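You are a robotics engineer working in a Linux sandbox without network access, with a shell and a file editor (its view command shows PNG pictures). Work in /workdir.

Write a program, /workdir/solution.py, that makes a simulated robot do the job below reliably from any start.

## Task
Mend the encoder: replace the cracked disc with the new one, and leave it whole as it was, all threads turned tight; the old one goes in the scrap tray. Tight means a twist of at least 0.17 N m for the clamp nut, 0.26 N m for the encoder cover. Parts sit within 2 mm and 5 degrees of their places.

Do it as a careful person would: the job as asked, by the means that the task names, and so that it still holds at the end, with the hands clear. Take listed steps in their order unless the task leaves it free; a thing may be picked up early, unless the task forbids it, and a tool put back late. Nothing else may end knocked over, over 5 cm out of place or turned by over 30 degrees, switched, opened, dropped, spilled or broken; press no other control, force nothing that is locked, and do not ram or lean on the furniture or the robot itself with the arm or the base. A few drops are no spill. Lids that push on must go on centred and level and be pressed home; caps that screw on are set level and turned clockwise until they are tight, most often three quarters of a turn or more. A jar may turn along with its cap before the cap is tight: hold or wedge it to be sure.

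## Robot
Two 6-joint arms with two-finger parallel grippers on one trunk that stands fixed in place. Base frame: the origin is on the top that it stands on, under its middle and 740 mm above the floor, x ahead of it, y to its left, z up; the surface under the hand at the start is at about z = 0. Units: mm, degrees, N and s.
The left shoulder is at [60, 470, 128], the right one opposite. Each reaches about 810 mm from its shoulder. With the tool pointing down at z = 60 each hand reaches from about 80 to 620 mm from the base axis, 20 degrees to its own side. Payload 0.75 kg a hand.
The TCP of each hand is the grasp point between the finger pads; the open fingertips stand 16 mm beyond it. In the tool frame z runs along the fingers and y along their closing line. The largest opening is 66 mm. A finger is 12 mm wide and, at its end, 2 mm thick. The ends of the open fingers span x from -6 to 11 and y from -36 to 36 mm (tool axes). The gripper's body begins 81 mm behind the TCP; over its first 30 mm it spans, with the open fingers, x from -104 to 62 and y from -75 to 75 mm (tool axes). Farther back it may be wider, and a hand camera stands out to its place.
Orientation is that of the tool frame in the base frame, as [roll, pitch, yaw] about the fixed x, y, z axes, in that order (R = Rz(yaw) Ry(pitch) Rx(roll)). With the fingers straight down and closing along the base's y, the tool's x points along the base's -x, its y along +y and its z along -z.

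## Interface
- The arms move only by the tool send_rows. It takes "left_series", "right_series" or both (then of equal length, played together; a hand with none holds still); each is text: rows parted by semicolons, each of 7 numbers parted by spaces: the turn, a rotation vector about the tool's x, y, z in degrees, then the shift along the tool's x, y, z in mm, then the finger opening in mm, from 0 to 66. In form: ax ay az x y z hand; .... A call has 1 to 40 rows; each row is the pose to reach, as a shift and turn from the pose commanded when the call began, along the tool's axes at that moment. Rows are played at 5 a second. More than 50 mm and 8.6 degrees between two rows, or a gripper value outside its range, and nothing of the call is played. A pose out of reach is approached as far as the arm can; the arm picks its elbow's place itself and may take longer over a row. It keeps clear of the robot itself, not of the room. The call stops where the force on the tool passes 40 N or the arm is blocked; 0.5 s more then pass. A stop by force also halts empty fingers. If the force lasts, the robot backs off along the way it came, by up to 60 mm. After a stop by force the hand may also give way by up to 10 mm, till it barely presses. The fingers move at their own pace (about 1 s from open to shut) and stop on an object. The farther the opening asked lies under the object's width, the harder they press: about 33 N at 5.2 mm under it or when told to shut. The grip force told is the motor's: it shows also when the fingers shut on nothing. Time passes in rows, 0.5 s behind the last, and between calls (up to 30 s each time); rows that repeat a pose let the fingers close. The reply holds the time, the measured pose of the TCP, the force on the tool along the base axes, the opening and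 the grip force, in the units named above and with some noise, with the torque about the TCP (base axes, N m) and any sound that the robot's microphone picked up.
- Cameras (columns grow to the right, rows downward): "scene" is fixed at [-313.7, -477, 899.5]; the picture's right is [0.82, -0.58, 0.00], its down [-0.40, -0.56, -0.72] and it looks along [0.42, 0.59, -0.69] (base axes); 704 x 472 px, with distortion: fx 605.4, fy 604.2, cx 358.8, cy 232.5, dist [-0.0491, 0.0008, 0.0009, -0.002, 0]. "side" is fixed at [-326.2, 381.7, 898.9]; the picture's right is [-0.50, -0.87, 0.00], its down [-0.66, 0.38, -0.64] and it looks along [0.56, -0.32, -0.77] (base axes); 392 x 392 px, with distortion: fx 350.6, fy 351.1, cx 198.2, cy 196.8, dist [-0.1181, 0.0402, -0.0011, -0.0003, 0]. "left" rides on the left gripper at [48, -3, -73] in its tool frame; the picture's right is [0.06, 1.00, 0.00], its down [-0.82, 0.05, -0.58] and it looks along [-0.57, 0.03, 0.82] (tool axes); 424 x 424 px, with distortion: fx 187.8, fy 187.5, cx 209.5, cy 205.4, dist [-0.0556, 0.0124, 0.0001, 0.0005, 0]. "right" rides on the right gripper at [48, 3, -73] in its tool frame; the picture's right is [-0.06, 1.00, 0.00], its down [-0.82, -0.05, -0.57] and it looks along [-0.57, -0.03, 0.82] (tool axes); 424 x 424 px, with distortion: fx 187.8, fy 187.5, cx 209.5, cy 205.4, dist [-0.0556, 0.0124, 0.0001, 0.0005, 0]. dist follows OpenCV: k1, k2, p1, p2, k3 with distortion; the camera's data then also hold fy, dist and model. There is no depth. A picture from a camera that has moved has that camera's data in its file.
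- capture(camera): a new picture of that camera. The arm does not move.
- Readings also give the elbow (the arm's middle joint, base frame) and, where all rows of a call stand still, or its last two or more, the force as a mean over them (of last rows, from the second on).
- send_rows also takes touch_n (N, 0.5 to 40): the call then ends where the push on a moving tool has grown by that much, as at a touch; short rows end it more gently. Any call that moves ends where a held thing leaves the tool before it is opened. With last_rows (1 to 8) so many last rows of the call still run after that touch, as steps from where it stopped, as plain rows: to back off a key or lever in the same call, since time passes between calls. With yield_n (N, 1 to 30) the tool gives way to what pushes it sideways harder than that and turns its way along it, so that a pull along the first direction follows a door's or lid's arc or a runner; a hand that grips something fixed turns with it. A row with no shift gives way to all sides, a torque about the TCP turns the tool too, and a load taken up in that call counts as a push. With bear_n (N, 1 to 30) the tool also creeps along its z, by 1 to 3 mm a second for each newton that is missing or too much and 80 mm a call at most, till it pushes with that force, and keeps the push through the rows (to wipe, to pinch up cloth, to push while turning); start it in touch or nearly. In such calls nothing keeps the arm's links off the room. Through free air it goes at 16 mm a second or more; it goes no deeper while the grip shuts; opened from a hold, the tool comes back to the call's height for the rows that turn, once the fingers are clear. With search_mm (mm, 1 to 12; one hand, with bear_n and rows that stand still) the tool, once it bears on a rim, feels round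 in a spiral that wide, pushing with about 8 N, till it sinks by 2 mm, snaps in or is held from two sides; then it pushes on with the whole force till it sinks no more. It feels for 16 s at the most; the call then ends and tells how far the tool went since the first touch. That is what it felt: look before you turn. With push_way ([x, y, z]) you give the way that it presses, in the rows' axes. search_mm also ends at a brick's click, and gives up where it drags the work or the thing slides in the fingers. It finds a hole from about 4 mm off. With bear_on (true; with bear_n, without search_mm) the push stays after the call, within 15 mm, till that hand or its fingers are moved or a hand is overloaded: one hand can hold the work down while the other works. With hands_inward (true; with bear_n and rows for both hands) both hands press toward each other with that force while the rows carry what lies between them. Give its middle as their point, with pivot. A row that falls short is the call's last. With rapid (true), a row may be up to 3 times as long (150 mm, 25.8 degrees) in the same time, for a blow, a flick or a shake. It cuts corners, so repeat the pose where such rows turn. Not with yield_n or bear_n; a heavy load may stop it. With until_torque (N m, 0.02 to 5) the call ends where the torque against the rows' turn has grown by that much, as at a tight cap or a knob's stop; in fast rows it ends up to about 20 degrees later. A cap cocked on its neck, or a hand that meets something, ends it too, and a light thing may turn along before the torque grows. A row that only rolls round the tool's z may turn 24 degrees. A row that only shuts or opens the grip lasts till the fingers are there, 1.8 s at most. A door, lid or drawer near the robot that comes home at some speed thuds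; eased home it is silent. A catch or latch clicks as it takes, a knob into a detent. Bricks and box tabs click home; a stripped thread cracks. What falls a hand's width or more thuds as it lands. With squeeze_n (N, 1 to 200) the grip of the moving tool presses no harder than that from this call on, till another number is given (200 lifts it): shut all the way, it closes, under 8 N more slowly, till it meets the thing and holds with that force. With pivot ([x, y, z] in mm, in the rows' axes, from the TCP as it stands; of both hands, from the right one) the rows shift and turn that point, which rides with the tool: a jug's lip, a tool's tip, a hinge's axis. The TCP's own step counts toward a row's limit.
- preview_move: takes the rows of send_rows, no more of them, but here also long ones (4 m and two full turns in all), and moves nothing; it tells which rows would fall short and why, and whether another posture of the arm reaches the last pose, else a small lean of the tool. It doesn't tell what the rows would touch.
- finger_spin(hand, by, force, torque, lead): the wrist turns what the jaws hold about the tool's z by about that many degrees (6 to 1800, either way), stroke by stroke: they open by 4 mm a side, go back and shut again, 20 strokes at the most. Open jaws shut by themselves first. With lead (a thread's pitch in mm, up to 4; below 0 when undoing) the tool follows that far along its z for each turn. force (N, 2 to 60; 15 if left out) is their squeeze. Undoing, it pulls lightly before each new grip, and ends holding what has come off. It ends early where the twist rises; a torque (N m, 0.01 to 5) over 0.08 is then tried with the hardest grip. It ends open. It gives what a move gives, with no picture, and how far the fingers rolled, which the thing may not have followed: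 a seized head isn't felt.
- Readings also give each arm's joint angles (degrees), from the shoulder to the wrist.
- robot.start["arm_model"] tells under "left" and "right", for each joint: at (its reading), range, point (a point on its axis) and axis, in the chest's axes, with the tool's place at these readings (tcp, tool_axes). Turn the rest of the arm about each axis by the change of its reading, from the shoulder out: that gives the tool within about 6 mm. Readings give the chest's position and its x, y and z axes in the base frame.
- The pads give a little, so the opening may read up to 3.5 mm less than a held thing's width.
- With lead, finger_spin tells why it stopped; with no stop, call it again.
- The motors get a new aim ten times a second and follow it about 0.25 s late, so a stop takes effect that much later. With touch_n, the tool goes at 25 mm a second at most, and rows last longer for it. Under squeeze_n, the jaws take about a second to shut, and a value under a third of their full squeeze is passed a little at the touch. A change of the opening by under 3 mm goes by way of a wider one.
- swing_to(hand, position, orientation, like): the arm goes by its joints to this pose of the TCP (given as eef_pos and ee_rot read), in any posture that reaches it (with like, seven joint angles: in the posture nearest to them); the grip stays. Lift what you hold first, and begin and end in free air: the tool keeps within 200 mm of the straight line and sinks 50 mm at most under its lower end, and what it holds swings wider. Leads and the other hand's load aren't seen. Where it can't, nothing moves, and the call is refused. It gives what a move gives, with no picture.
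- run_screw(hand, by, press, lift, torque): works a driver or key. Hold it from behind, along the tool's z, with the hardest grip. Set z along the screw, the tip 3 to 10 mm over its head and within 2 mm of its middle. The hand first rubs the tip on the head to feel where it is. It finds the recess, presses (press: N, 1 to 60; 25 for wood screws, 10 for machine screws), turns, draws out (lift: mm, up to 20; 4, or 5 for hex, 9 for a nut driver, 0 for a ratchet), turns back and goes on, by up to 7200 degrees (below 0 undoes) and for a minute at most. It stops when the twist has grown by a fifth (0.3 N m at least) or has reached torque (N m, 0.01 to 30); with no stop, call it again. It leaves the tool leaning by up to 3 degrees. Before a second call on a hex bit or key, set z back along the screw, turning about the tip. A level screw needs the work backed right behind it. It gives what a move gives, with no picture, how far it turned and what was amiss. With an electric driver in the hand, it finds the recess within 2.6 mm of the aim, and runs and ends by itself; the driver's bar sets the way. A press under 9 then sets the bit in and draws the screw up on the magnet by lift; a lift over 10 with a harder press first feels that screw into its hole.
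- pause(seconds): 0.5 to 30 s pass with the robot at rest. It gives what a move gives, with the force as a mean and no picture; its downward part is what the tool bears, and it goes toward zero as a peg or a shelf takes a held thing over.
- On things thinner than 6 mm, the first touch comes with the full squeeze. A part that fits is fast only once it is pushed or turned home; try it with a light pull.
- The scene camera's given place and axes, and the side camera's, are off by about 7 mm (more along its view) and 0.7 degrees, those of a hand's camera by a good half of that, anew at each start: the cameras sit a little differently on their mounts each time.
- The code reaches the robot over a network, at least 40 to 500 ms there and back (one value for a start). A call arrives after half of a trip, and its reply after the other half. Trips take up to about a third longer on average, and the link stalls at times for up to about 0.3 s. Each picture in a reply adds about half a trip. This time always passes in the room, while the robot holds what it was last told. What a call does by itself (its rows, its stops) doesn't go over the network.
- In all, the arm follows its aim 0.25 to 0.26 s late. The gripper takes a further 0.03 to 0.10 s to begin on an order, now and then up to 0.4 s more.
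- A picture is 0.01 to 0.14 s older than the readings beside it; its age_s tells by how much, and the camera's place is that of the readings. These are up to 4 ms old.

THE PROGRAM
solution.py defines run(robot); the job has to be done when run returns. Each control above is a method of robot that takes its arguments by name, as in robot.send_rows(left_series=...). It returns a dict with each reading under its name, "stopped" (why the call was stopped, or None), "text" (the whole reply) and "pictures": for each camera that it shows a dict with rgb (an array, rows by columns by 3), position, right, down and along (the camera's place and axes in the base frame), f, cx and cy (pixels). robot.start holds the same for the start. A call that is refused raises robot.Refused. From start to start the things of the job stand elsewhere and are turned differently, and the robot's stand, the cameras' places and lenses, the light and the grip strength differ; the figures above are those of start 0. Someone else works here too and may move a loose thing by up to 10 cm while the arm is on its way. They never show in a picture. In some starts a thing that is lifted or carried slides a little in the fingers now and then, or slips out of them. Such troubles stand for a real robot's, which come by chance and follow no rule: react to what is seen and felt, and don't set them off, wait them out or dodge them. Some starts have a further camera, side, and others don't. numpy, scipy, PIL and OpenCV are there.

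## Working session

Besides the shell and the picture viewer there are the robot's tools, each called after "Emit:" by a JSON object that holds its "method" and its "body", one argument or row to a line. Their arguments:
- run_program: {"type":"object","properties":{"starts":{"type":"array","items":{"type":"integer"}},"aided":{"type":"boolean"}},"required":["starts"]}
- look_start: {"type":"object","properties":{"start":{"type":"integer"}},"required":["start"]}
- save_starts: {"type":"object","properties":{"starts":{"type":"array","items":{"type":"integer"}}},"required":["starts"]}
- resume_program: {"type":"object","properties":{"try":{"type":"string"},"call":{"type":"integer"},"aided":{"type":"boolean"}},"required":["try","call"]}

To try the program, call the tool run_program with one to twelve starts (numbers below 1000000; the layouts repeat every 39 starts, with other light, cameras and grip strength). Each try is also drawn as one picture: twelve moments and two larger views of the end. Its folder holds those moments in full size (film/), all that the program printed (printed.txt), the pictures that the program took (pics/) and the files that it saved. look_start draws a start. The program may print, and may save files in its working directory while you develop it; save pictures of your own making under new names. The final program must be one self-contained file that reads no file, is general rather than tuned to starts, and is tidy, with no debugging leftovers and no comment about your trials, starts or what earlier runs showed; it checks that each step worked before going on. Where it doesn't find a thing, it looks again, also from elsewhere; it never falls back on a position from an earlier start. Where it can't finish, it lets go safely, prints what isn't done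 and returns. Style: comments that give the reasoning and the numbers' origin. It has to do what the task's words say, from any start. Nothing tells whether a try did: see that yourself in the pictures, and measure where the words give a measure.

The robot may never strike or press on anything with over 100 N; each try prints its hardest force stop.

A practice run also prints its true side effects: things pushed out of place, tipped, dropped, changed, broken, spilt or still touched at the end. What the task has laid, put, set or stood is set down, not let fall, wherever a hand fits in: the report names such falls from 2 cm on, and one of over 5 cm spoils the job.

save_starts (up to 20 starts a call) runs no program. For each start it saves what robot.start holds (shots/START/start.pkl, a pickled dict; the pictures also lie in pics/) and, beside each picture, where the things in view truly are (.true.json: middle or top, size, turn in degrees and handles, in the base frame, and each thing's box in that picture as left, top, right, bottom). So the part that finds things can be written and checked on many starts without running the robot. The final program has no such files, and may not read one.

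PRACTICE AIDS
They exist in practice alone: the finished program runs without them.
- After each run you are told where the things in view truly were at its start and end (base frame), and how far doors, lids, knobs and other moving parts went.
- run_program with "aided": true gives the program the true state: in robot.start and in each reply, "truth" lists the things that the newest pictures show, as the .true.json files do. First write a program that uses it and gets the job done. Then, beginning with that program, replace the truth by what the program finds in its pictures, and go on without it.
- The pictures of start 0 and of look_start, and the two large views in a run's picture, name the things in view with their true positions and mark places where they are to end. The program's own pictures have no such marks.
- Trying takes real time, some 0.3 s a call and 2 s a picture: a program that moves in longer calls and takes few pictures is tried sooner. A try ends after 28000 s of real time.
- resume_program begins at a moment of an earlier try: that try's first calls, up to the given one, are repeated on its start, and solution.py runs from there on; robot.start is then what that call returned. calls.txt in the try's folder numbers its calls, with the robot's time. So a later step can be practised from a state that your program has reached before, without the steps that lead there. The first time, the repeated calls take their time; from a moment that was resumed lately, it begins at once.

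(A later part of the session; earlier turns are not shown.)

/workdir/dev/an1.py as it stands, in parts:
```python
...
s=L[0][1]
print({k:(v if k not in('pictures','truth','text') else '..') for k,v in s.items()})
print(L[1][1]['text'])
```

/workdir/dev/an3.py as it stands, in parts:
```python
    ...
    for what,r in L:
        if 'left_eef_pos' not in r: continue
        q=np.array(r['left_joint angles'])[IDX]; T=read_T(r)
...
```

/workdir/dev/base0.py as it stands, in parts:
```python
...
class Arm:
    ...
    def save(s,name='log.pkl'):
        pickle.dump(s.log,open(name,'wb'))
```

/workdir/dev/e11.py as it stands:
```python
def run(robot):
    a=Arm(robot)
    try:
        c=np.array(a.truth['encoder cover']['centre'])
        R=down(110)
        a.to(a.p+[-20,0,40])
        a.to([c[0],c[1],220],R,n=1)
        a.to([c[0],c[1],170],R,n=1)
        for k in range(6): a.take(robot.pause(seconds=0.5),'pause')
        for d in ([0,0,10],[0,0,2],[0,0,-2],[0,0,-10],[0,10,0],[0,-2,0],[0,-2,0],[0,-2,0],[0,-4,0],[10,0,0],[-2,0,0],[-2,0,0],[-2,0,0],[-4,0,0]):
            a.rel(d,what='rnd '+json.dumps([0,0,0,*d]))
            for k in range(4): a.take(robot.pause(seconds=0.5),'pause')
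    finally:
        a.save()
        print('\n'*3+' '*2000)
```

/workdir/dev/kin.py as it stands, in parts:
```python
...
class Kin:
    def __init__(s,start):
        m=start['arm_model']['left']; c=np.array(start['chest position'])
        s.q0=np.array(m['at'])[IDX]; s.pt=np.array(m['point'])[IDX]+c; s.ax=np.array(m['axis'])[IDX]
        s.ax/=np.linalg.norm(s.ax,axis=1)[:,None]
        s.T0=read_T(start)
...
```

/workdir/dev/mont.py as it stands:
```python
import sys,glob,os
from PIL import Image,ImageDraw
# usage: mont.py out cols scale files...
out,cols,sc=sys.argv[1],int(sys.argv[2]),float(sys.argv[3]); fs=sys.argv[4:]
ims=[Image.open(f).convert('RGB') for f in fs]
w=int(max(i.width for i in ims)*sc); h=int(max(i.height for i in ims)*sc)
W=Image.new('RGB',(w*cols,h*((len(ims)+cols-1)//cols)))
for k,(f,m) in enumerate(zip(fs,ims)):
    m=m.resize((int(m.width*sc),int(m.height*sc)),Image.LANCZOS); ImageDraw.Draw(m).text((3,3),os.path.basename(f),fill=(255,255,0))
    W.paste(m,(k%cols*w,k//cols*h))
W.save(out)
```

```bash
cd /workdir && ls runs/007_start0/pics/*left.png runs/009_start0/pics/*left.png runs/010_start0/pics/*left.png runs/011_start0/pics/*left.png runs/013_start0/pics/*left.png | tr '\n' ' '; cat > dev/crop.py <<'EOF'
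import sys,os
from PIL import Image,ImageDraw
# crop.py out cols scale x0 y0 x1 y1 files
out,cols,sc=sys.argv[1],int(sys.argv[2]),float(sys.argv[3]); box=[int(v) for v in sys.argv[4:8]]; fs=sys.argv[8:]
w,h=int((box[2]-box[0])*sc),int((box[3]-box[1])*sc)
W=Image.new('RGB',(w*cols,h*((len(fs)+cols-1)//cols)))
for k,f in enumerate(fs):
    m=Image.open(f).convert('RGB').crop(box).resize((w,h),Image.BICUBIC); ImageDraw.Draw(m).text((3,3),f[5:],fill=(255,255,0))
    W.paste(m,(k%cols*w,k//cols*h))
W.save(out)
EOF
python dev/mont.py /tmp/m.png 7 0.6 runs/007_start0/pics/*left.png runs/009_start0/pics/*left.png runs/010_start0/pics/*left.png runs/011_start0/pics/*left.png runs/013_start0/pics/*left.png
```

```text
runs/007_start0/pics/066_left.png runs/007_start0/pics/068_left.png runs/007_start0/pics/070_left.png runs/007_start0/pics/074_left.png runs/007_start0/pics/076_left.png runs/007_start0/pics/079_left.png runs/007_start0/pics/082_left.png runs/007_start0/pics/085_left.png runs/007_start0/pics/089_left.png runs/007_start0/pics/094_left.png runs/007_start0/pics/097_left.png runs/007_start0/pics/100_left.png runs/009_start0/pics/190_left.png runs/009_start0/pics/193_left.png runs/009_start0/pics/197_left.png runs/009_start0/pics/203_left.png runs/009_start0/pics/207_left.png runs/009_start0/pics/212_left.png runs/009_start0/pics/214_left.png runs/009_start0/pics/217_left.png runs/009_start0/pics/219_left.png runs/009_start0/pics/222_left.png runs/009_start0/pics/224_left.png runs/009_start0/pics/227_left.png runs/009_start0/pics/229_left.png runs/009_start0/pics/232_left.png runs/009_start0/pics/236_left.png runs/009_start0/pics/239_left.png runs/009_start0/pics/241_left.png runs/009_start0/pics/243_left.png runs/009_start0/pics/245_left.png runs/009_start0/pics/247_left.png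 runs/010_start0/pics/249_left.png runs/010_start0/pics/252_left.png runs/010_start0/pics/255_left.png runs/010_start0/pics/257_left.png runs/010_start0/pics/260_left.png runs/010_start0/pics/263_left.png runs/010_start0/pics/267_left.png runs/010_start0/pics/271_left.png runs/010_start0/pics/274_left.png runs/010_start0/pics/277_left.png runs/010_start0/pics/280_left.png runs/010_start0/pics/283_left.png runs/010_start0/pics/285_left.png runs/010_start0/pics/287_left.png runs/010_start0/pics/290_left.png runs/010_start0/pics/295_left.png runs/011_start0/pics/296_left.png runs/011_start0/pics/298_left.png runs/011_start0/pics/301_left.png runs/011_start0/pics/303_left.png runs/011_start0/pics/305_left.png runs/011_start0/pics/307_left.png runs/011_start0/pics/310_left.png runs/011_start0/pics/316_left.png runs/011_start0/pics/318_left.png runs/011_start0/pics/326_left.png runs/011_start0/pics/328_left.png runs/011_start0/pics/330_left.png runs/011_start0/pics/333_left.png runs/011_start0/pics/338_left.png runs/011_start0/pics/344_left.png runs/011_start0/pics/349_left.png runs/011_start0/pics/354_left.png runs/011_start0/pics/359_left.png runs/011_start0/pics/365_left.png runs/011_start0/pics/370_left.png runs/011_start0/pics/375_left.png runs/011_start0/pics/381_left.png runs/013_start0/pics/416_left.png runs/013_start0/pics/419_left.png runs/013_start0/pics/425_left.png runs/013_start0/pics/427_left.png runs/013_start0/pics/434_left.png runs/013_start0/pics/436_left.png runs/013_start0/pics/438_left.png runs/013_start0/pics/440_left.png runs/013_start0/pics/442_left.png runs/013_start0/pics/446_left.png runs/013_start0/pics/451_left.png runs/013_start0/pics/456_left.png runs/013_start0/pics/461_left.png runs/013_start0/pics/467_left.png runs/013_start0/pics/472_left.png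 runs/013_start0/pics/474_left.png runs/013_start0/pics/478_left.png runs/013_start0/pics/482_left.png runs/013_start0/pics/486_left.png runs/013_start0/pics/491_left.png runs/013_start0/pics/495_left.png runs/013_start0/pics/499_left.png runs/013_start0/pics/503_left.png runs/013_start0/pics/505_left.png runs/013_start0/pics/509_left.png runs/013_start0/pics/513_left.png runs/013_start0/pics/517_left.png 
```

View /tmp/m.png

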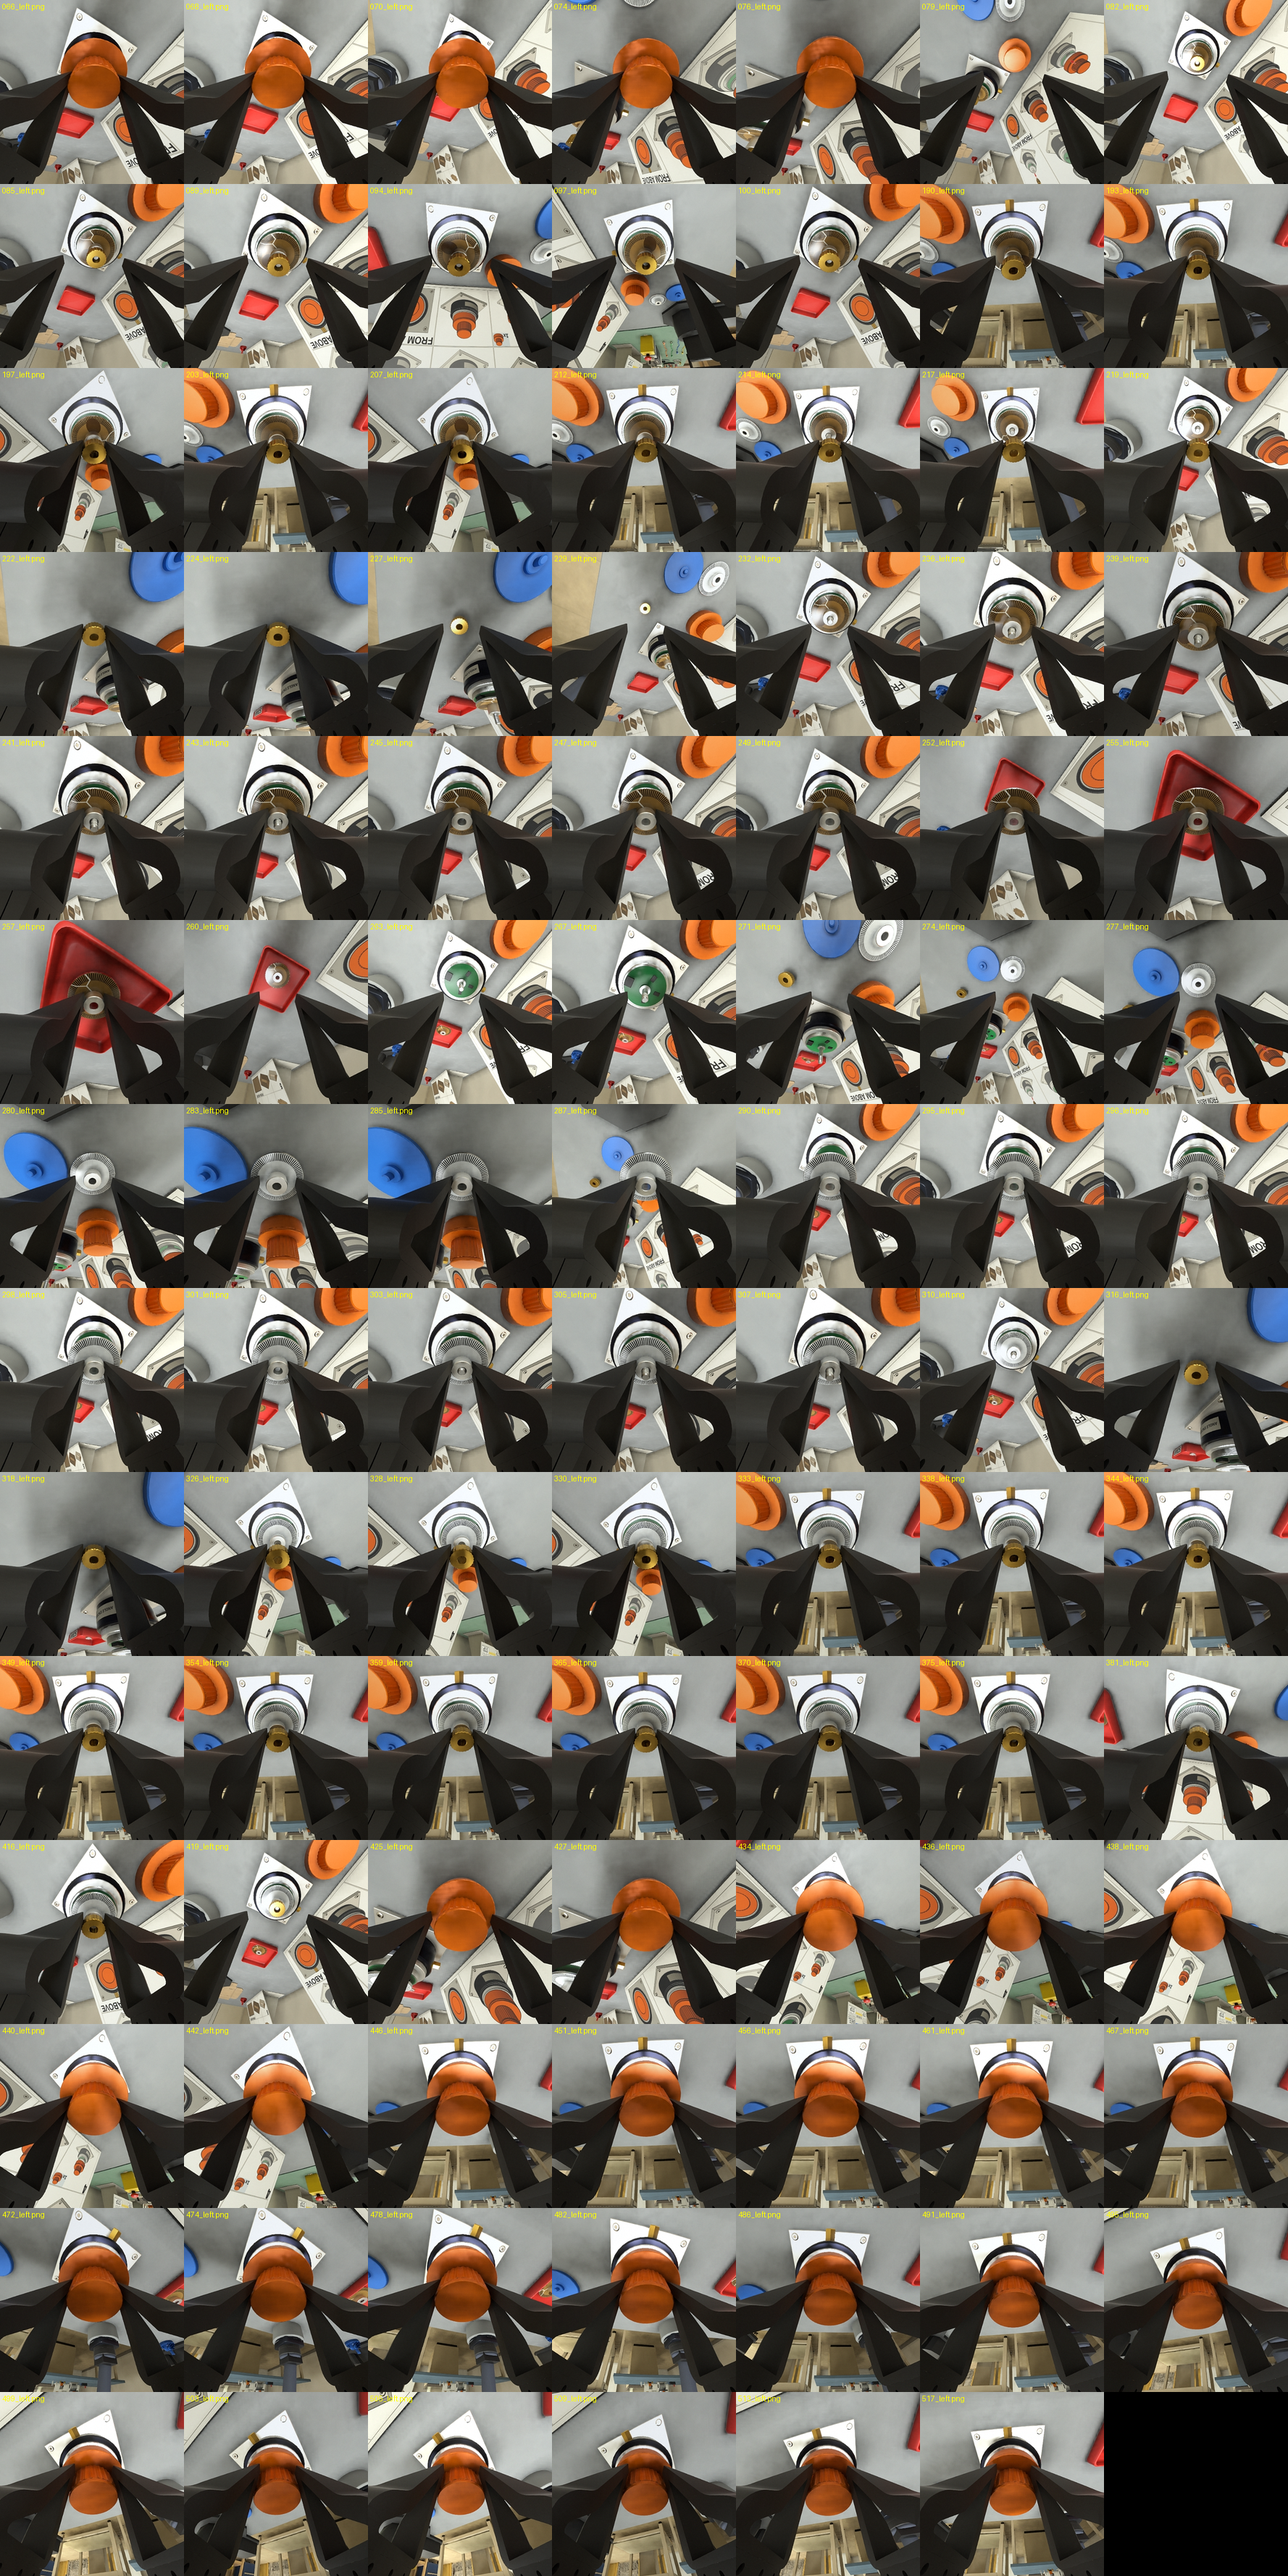

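```bash
cd /workdir && python dev/crop.py /tmp/m.png 3 2.6 110 20 320 260 runs/007_start0/pics/089_left.png runs/009_start0/pics/236_left.png runs/010_start0/pics/267_left.png runs/010_start0/pics/283_left.png runs/010_start0/pics/295_left.png runs/011_start0/pics/326_left.png
```

```text
(no output)
```

View /tmp/m.png

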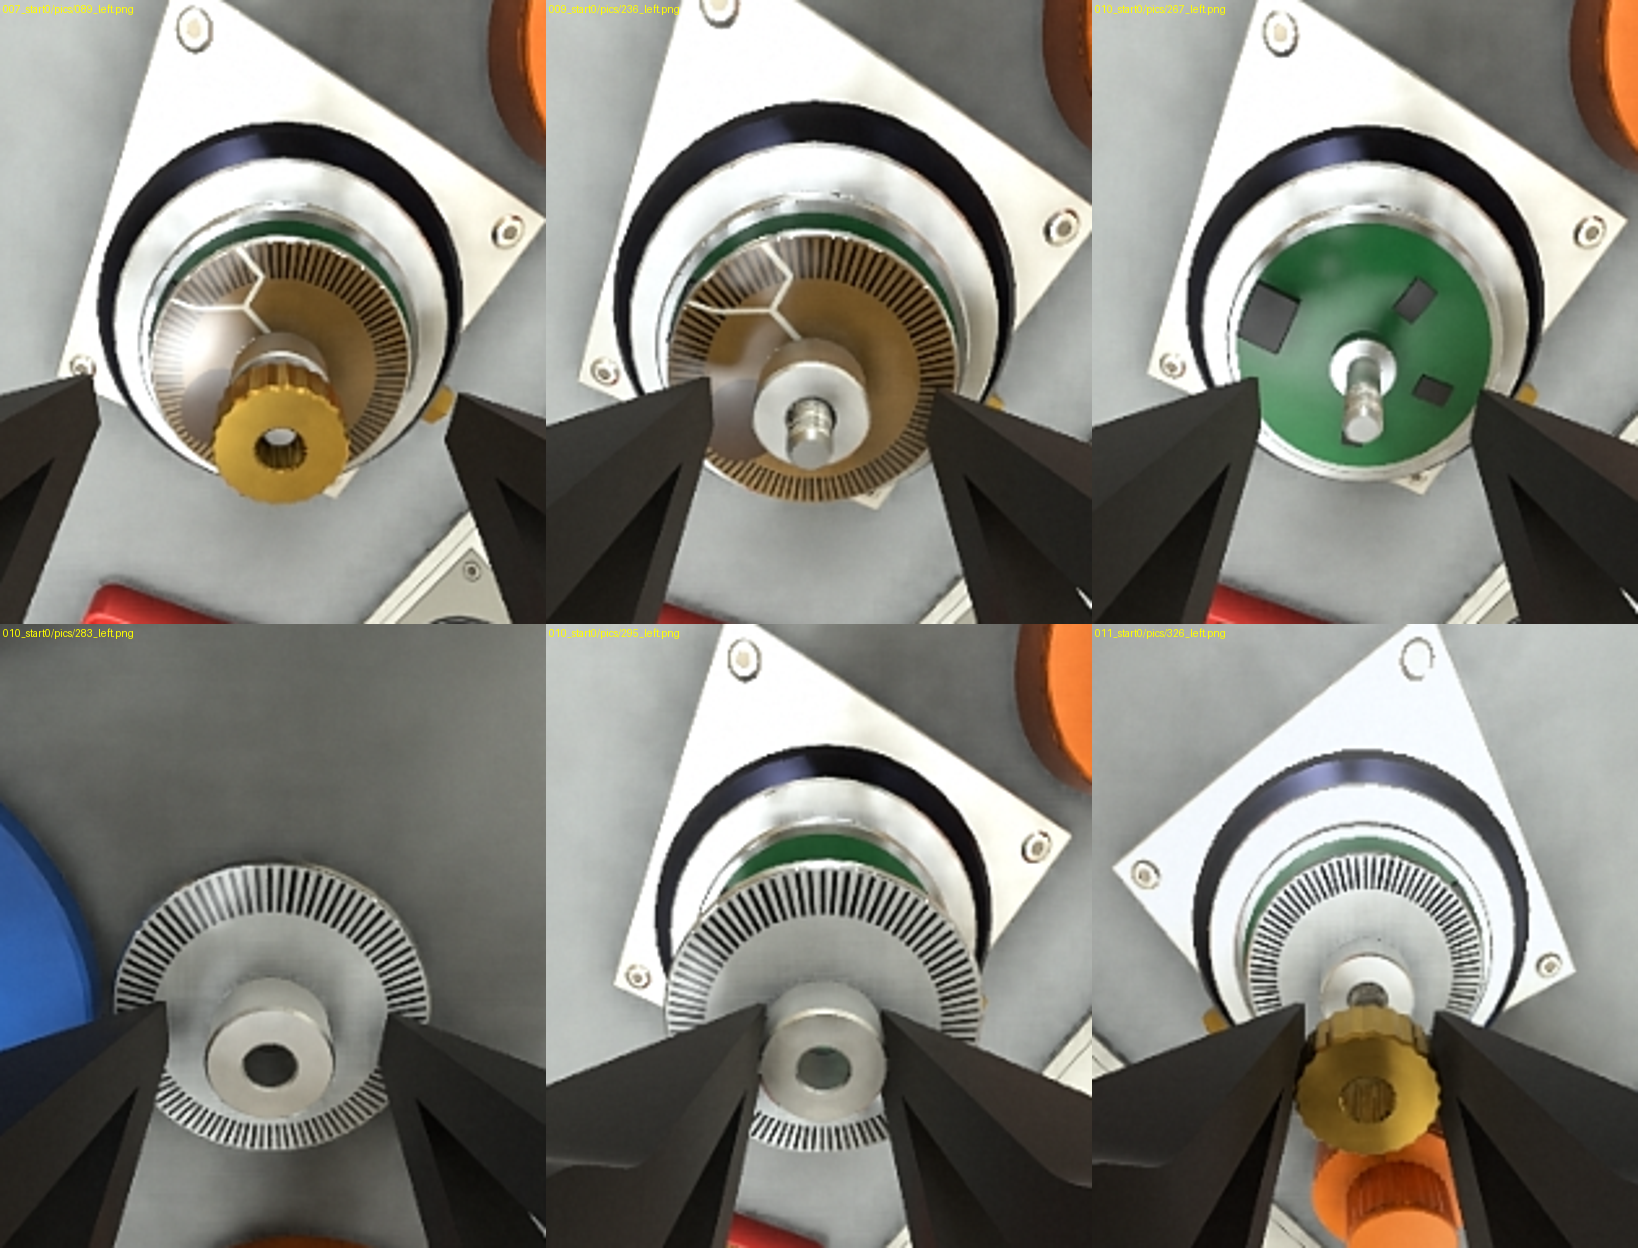

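```bash
cd /workdir && python - <<'EOF'
from PIL import Image
items=[('runs/014_start0/pics/108_left.png',(115,170,275,360)),('runs/010_start0/pics/271_left.png',(130,180,290,370)),('runs/010_start0/pics/283_left.png',(140,230,300,420)),('runs/010_start0/pics/271_left.png',(100,100,180,195)),('runs/010_start0/pics/277_left.png',(60,150,140,245)),('runs/014_start0/pics/111_side.png',(40,60,240,297))]
W=Image.new('RGB',(520*3,618*2))
for k,(f,b) in enumerate(items):
    W.paste(Image.open(f).convert('RGB').crop(b).resize((520,618),Image.BICUBIC),(k%3*520,k//3*618))
W.save('/tmp/m.png')
EOF
```

```text
(no output)
```

View /tmp/m.png

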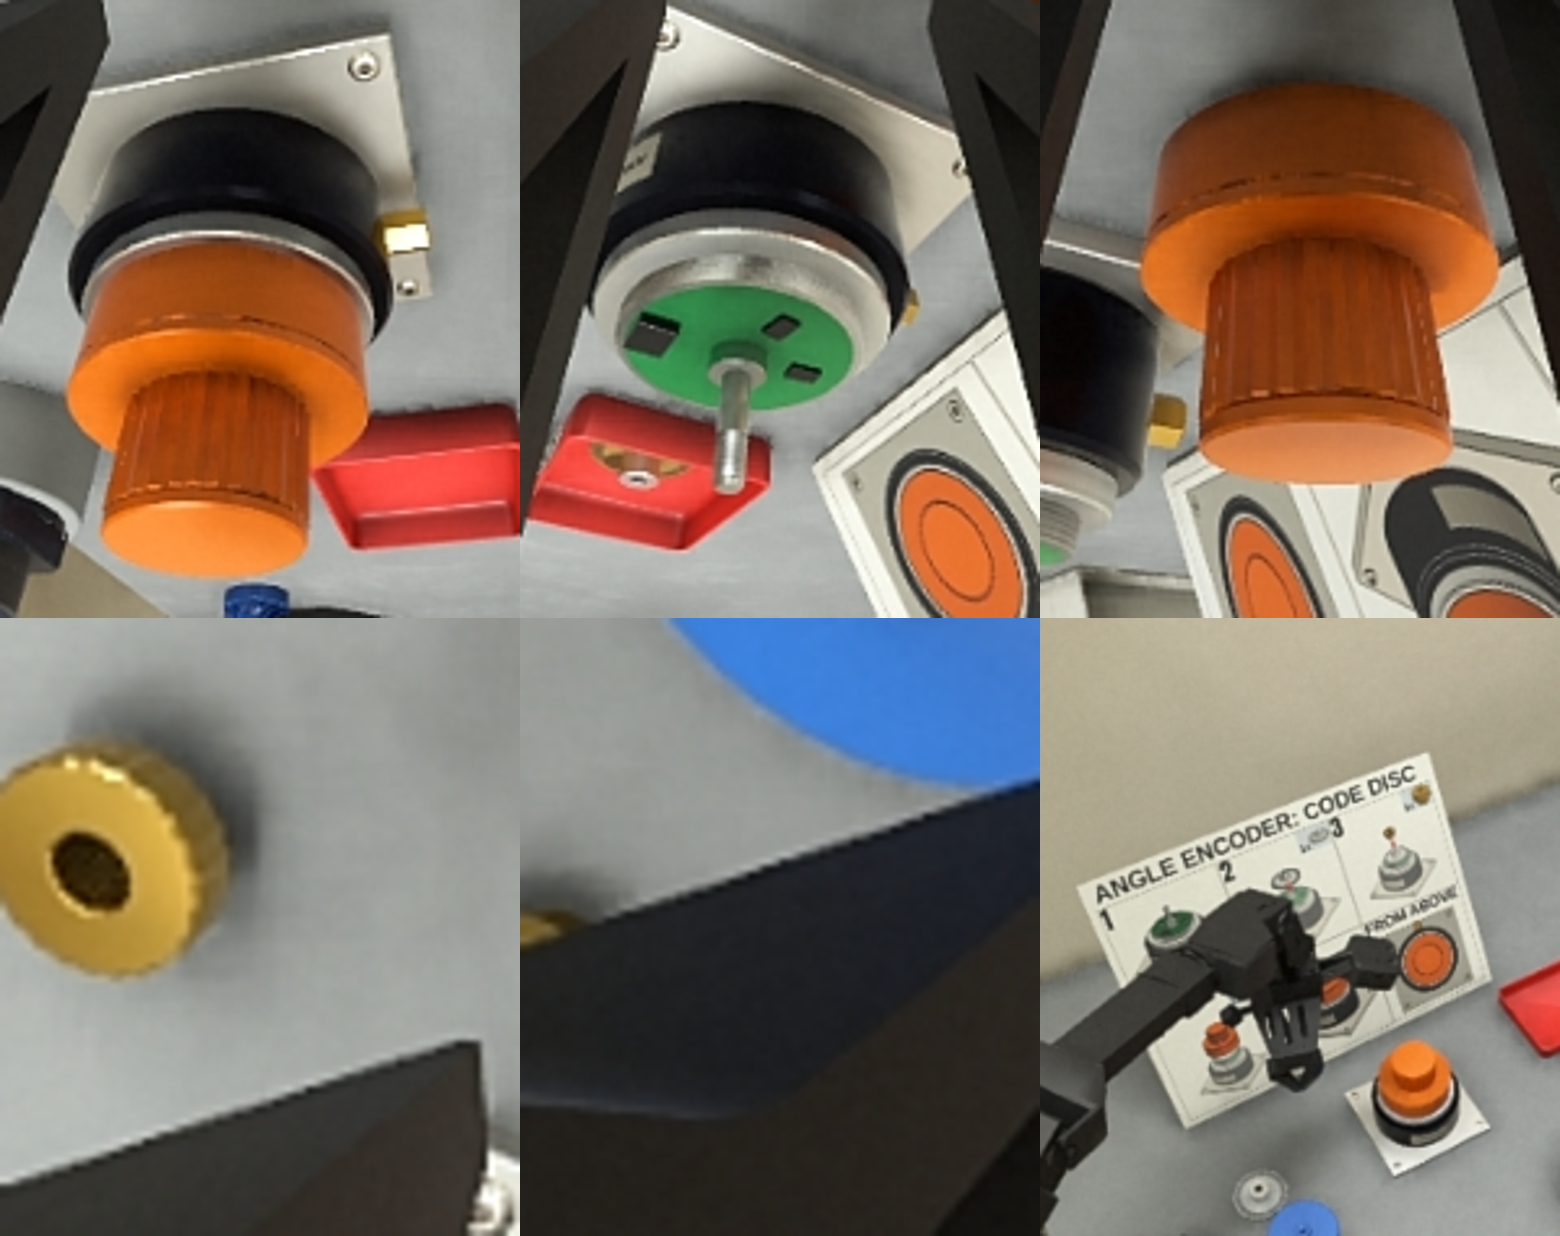

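```bash
cd /workdir && cat > dev/vis.py <<'EOF'
import numpy as np, cv2
from scipy.spatial.transform import Rotation as Rot

def pose(p=(0,0,0), R=np.eye(3)):
    T=np.eye(4); T[:3,:3]=R; T[:3,3]=p; return T
inv=np.linalg.inv
def apply(T,P): return np.asarray(P)@T[:3,:3].T+T[:3,3]
def turn(rv): return Rot.from_rotvec(rv,degrees=True).as_matrix()
def rotvec(R): return Rot.from_matrix(R).as_rotvec(degrees=True)
def unit(v): return v/np.maximum(np.linalg.norm(v,axis=-1,keepdims=True),1e-9)

LIGHT,WARM=0,1
class View:
    def __init__(s,pic):
        s.rgb=np.asarray(pic['rgb'],np.float32)
        s.h,s.w=s.rgb.shape[:2]
        s.f=np.array([pic['f'],pic.get('fy',pic['f'])]); s.c=np.array([pic['cx'],pic['cy']])
        s.dist=np.array(pic.get('dist',[0]*5),float)
        R=np.array([pic['right'],pic['down'],pic['along']]).T
        s.T=pose(pic['position'],Rot.from_matrix(R).as_matrix())
        light=s.rgb.mean(2); gain=150/max(np.percentile(light,65),30)
        s.layers=[cv2.GaussianBlur(a*gain,(0,0),0.6) for a in (light,s.rgb[...,0]-s.rgb[...,2])]
    def project(s,P):
        xy=np.clip(P[...,:2]/np.maximum(P[...,2:],1e-3),-2,2)
        x,y=xy[...,0],xy[...,1]; r2=x*x+y*y
        k1,k2,p1,p2,k3=s.dist
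        g=1+r2*(k1+r2*(k2+r2*k3))
        return np.stack([x*g+2*p1*x*y+p2*(r2+2*x*x),y*g+p1*(r2+2*y*y)+2*p2*x*y],-1)*s.f+s.c
    def ray(s,px):
        K=np.array([[s.f[0],0,s.c[0]],[0,s.f[1],s.c[1]],[0,0,1]])
        xy=cv2.undistortPoints(np.array(px,float).reshape(-1,1,2),K,s.dist).reshape(-1,2)
        return unit(np.c_[xy,np.ones(len(xy))])
    def inside(s,px,m=3):
        return (px[...,0]>m)&(px[...,0]<s.w-1-m)&(px[...,1]>m)&(px[...,1]<s.h-1-m)
def sample(img,px):
    px=np.ascontiguousarray(px,np.float32)
    flat=px.reshape(px.shape[0],-1,2)
    return cv2.remap(img,flat,None,cv2.INTER_LINEAR,borderMode=cv2.BORDER_REPLICATE).reshape(px.shape[:-1]+img.shape[2:])

class Shape:
    """solids: (r,z0,z1); rings: (r,z,layer,sign[,smear]); walls: (r,z0,z1,layer,sign); lines: (a,b,out,layer,sign)"""
    def __init__(s,solids=(),rings=(),walls=(),lines=()):
        s.solids,s.rings,s.walls,s.lines=solids,rings,walls,lines
    def hides(s,P,eye,margin):
        d=eye-P; hid=np.zeros(len(P),bool)
        dz=np.where(abs(d[:,2])<1e-6,1e-6,d[:,2])
        near=-(P[:,:2]*d[:,:2]).sum(1)/np.maximum((d[:,:2]**2).sum(1),1e-9)
        for r,z0,z1 in s.solids:
            a,b=(z0-margin-P[:,2])/dz,(z1+margin-P[:,2])/dz
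            lo,hi=np.maximum(np.minimum(a,b),0),np.minimum(np.maximum(a,b),1)
            t=np.clip(near,lo,np.maximum(lo,hi))
            hid|=(hi>lo)&(np.linalg.norm(P[:,:2]+t[:,None]*d[:,:2],axis=1)<r+margin)
        return hid
    def outline(s,eye,gap):
        parts=[]
        def add(P,along,out,layer,sign,k):
            n=len(P)
            parts.append(np.c_[P,np.broadcast_to(along,(n,3)),np.broadcast_to(out,(n,3)),np.full(n,layer),np.full(n,sign),np.full(n,k)])
        k=0
        for r,z,layer,sign in s.rings:
            a=np.linspace(0,2*np.pi,max(16,int(2*np.pi*r/gap)),endpoint=False)
            out=np.c_[np.cos(a),np.sin(a),0*a]
            add(out*r+[0,0,z],np.cross([0,0,1],out),out,layer,sign,k); k+=1
        for r,z0,z1,layer,sign in s.walls:
            d=np.hypot(*eye[:2])
            if d>1.1*r:
                z=np.linspace(z0,z1,int((z1-z0)/gap*np.sqrt(d*d-r*r)/np.linalg.norm(eye-[0,0,z1]))+3)[1:-1]
                for a in np.arctan2(eye[1],eye[0])+np.array([1,-1])*np.arccos(r/d):
                    out=np.array([np.cos(a),np.sin(a),0])
                    add(out*r+np.outer(z,[0,0,1]),[0,0,1],out,layer,sign,k)
            k+=1
        for a,b,out,layer,sign in s.lines:
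            a,b=np.array(a,float),np.array(b,float)
            add(np.linspace(a,b,int(np.linalg.norm(b-a)/gap)+3)[1:-1],unit(b-a),out,layer,sign,k); k+=1
        E=np.vstack(parts)
        return E[~s.hides(E[:,:3],eye,-0.2)]

def edges(view,shape,T,blocked=None,others=(),gap_px=3):
    eye=inv(T)[:3,3]
    E=shape.outline(eye,gap_px*np.linalg.norm(T[:3,3])/view.f[0]*0.8)
    P=apply(T,E[:,:3])
    px=view.project(P)
    along=unit(view.project(P+0.1*E[:,3:6]@T[:3,:3].T)-px)
    n=along[:,::-1]*[1,-1]
    n*=np.where(((view.project(P+0.1*E[:,6:9]@T[:3,:3].T)-px)*n).sum(1)<0,-1,1)[:,None]
    ok=view.inside(px)&(P[:,2]>5)
    if blocked is not None:
        ij=np.clip(np.round(px).astype(int),0,[view.w-1,view.h-1])
        ok&=~blocked[ij[:,1],ij[:,0]]
    for sh,To in others:
        Ti=inv(To); ok&=~sh.hides(apply(Ti,P),Ti[:3,3],1.5)
    return E[ok],px[ok],n[ok]

def profiles(view,E,px,n,steps):
    """signed fall of the layer, outward, at these offsets along the normal"""
    along=n[:,::-1]*[1,-1]
    grid=px[:,None,None]+steps[None,:,None,None]*n[:,None,None]+np.array([-1.5,-.5,.5,1.5])[None,None,:,None]*along[:,None,None]
    val=np.zeros((len(px),len(steps)))
    for k,layer in enumerate(view.layers):
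        m=E[:,9]==k
        if m.any(): val[m]=sample(layer,grid[m]).mean(2)
    return val
def search(view,E,px,n,reach):
    steps=np.arange(-reach-1.5,reach+1.51,0.5)
    val=profiles(view,E,px,n,steps)
    fall=val[:,:-4]-val[:,4:]; at=steps[2:-2]
    sign=E[:,10:11]
    fall=np.where(sign==0,abs(fall),fall*sign)
    mid=fall[:,1:-1]
    peak=(mid>=fall[:,:-2])&(mid>fall[:,2:])
    merit=np.where(peak,np.sqrt(np.maximum(mid,0))*(1-0.4*(at[1:-1]/reach)**2),0)
    k=merit.argmax(1)+1; i=np.arange(len(k))
    a,b,c=fall[i,k-1],fall[i,k],fall[i,k+1]
    off=at[k]+0.25*np.clip((a-c)/np.minimum(a-2*b+c,-1e-6),-1,1)
    return off,np.where(merit.max(1)>0,b,0)

def fit(view,shape,T,prior,sigma,axes=None,blocked=None,others=(),reaches=(6,4,3,2,2,1.5),full=False):
    """T, prior: object->camera; sigma: 3 shifts (mm) and 3 turns (deg) along axes"""
    axes=prior[:3,:3] if axes is None else axes
    T=T.copy(); sigma=np.array(sigma,float)
    for reach in reaches:
        E,px,n=edges(view,shape,T,blocked,others)
        if len(E)<8: return T,0.0
        off,strength=search(view,E,px,n,reach)
        goal=px+off[:,None]*n; trust=np.clip((strength-5)/25,0,1)
        for it in range(4):
            P=apply(T,E[:,:3]); now=view.project(P)
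            res=((goal-now)*n).sum(1)
            G=np.stack([((view.project(P+0.1*a)-now)*n).sum(1)/0.1 for a in axes.T],1)
            J=np.c_[G,np.cross((P-T[:3,3])@axes,G)*np.pi/180]
            w=trust/(1+(res/max(0.4,reach*0.3*0.8**it))**2)**2/0.7**2
            dev=np.r_[(prior[:3,3]-T[:3,3])@axes,rotvec(prior[:3,:3]@T[:3,:3].T)@axes]
            H=J.T@(J*w[:,None])+np.diag(sigma**-2)
            d=np.linalg.solve(H,J.T@(w*res)+dev/sigma**2)
            T=pose(T[:3,3]+axes@d[:3],turn(axes@d[3:])@T[:3,:3])
    good=(abs(res)<0.8)&(strength>8)
    if full: return T,good.mean(),dict(E=E,goal=goal,n=n,res=res,trust=trust,H=H,strength=strength)
    return T,good.mean()

def shift_search(view,shape,T,reach,scales=(1,),blocked=None,others=(),step=1.5):
    best=(-1,T)
    g=np.arange(-reach,reach+.1,step); S=np.stack(np.meshgrid(g,g),-1).reshape(-1,2)
    for sc in scales:
        Ts=pose(T[:3,3]*sc,T[:3,:3])
        E,px,n=edges(view,shape,Ts,blocked,others,5)
        if len(E)<8: continue
        fall=np.zeros((len(E),len(S)))
        for k,layer in enumerate(view.layers):
            m=E[:,9]==k
            if m.any():
                at=px[m,None]+S[None]; d=1.5*n[m,None]
                fall[m]=sample(layer,at-d)-sample(layer,at+d)
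        sign=E[:,10:11]
        fall=np.where(sign==0,abs(fall)*0.5,fall*sign)
        score=(np.maximum(fall,0)/(np.maximum(fall,0)+25)).mean(0)
        k=score.argmax()
        if score[k]>best[0]:
            mid=px.mean(0); a,b=view.ray([mid,mid+S[k]])
            depth=np.linalg.norm(apply(Ts,E[:,:3].mean(0)))
            best=(score[k],pose(Ts[:3,3]+(b-a)*depth,Ts[:3,:3]))
    return best[1],best[0]
EOF
cat > dev/dbg.py <<'EOF'
import numpy as np,cv2,pickle,sys
sys.path.insert(0,'/workdir/dev')
from vis import *
np.set_printoptions(precision=2,suppress=True,linewidth=200)
def load(run):
    L=pickle.load(open(f'/workdir/runs/{run}/log.pkl','rb')); out=[]; last=None; truth={}
    for what,r in L:
        if 'left_eef_pos' in r: last=r
        t=r.get('truth')
        if t:
            for x in (t['things'] if isinstance(t,dict) else t): truth[x['name']]=x
        if 'left' in r.get('pictures',{}): out.append(dict(pic=r['pictures']['left'],r=last,truth=dict(truth),what=what,start=L[0][1]))
    return out
def draw(view,items,box=None,sc=3,label=''):
    im=cv2.resize(view.rgb.astype(np.uint8),None,fx=sc,fy=sc,interpolation=cv2.INTER_CUBIC)
    allp=[]
    for px,col in items:
        allp.append(px)
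        for p in px: cv2.circle(im,tuple(np.round(((p+.5)*sc-.5)*4).astype(int).tolist()),5,col,-1,cv2.LINE_AA,2)
    if box is not None:
        if np.isscalar(box):
            c=np.vstack(allp); c=(c.min(0)+c.max(0))/2 if len(c) else np.array([212,212])
            c=np.clip(c,box/2,[view.w-box/2,view.h-box/2]); box=[int(c[0]-box/2),int(c[1]-box/2),int(c[0]-box/2)+box,int(c[1]-box/2)+box]
        im=im[int(box[1]*sc):int(box[3]*sc),int(box[0]*sc):int(box[2]*sc)].copy()
    cv2.putText(im,label,(3,14),0,0.45,(255,255,0),1)
    return im
def sheet(ims,cols,out='/tmp/m.png'):
    h=max(i.shape[0] for i in ims); w=max(i.shape[1] for i in ims)
    W=np.zeros((h*((len(ims)+cols-1)//cols),w*cols,3),np.uint8)
    for k,i in enumerate(ims): W[k//cols*h:k//cols*h+i.shape[0],k%cols*w:k%cols*w+i.shape[1]]=i
    cv2.imwrite(out,W[...,::-1])
EOF
cat > dev/g1.py <<'EOF'
from dbg import *
def closed(D):
    h=D['plate']; zp=D['zp']
    lines=[]
    for a in range(4):
        R=turn([0,0,90*a]); lines.append((R@[h,-h,zp],R@[h,h,zp],R@[1,0,0],LIGHT,0))
    return Shape(solids=[(D['rh'],zp,D['zh']),(D['rf'],D['zh'],54),(D['rc'],54,D['zs']),(D['rk'],D['zs'],110)],
      rings=[(D['rh'],zp,LIGHT,-1),(D['rf'],D['zh'],LIGHT,1),(D['rc'],54,WARM,1),(D['rc'],D['zs'],WARM,1),(D['rk'],110,WARM,1),(D['rh'],D['zh'],LIGHT,-1)],
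      walls=[(D['rh'],zp,D['zh'],LIGHT,-1),(D['rc'],54,D['zs'],WARM,1),(D['rk'],D['zs'],110,WARM,1)],lines=lines)
D=dict(plate=60,zp=5,rh=47,zh=46,rf=42,rc=39.5,zs=82,rk=24)
if __name__=='__main__':
    ims=[]
    F=load('014_start0')
    for k in (1,2,3,7,20,23):
        f=F[k]; v=View(f['pic']); c=f['truth']['encoder cover']['centre']
        T0=inv(v.T)@pose([c[0],c[1],0]); sh=closed(D)
        T,sc=shift_search(v,sh,T0,24,(.94,1,1.06))
        T,q,I=fit(v,sh,T,T0,[20,20,20,5,5,5],full=True)
        print(k,sc,q,(v.T@T)[:3,3],rotvec((v.T@T)[:3,:3]))
        E,px,n=edges(v,sh,T)
        ims.append(draw(v,[(px,(0,255,0))],190,2.8))
    sheet(ims,3)
EOF
cd dev && python g1.py
```

```text
1 0.5909061505544638 0.5912408759124088 [176.41 155.17  14.14] [-0.01 -0.21 -2.69]
2 0.5571839195944047 0.5562700964630225 [181.27 148.58  15.68] [ 1.02 -0.18 -3.04]
3 0.4561054404247165 0.5945945945945946 [179.79 147.21  11.79] [-0.48 -1.7  -3.27]
7 0.37529568430872395 0.44785276073619634 [172.93 140.02   6.62] [ 0.28 -1.58 -3.25]
20 0.4271850552349124 0.44269662921348313 [168.58 140.35   9.79] [-0.07 -0.85 -3.8 ]
23 0.441337564966117 0.44805194805194803 [174.54 145.73   0.41] [ 0.69 -1.09 -1.21]
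```

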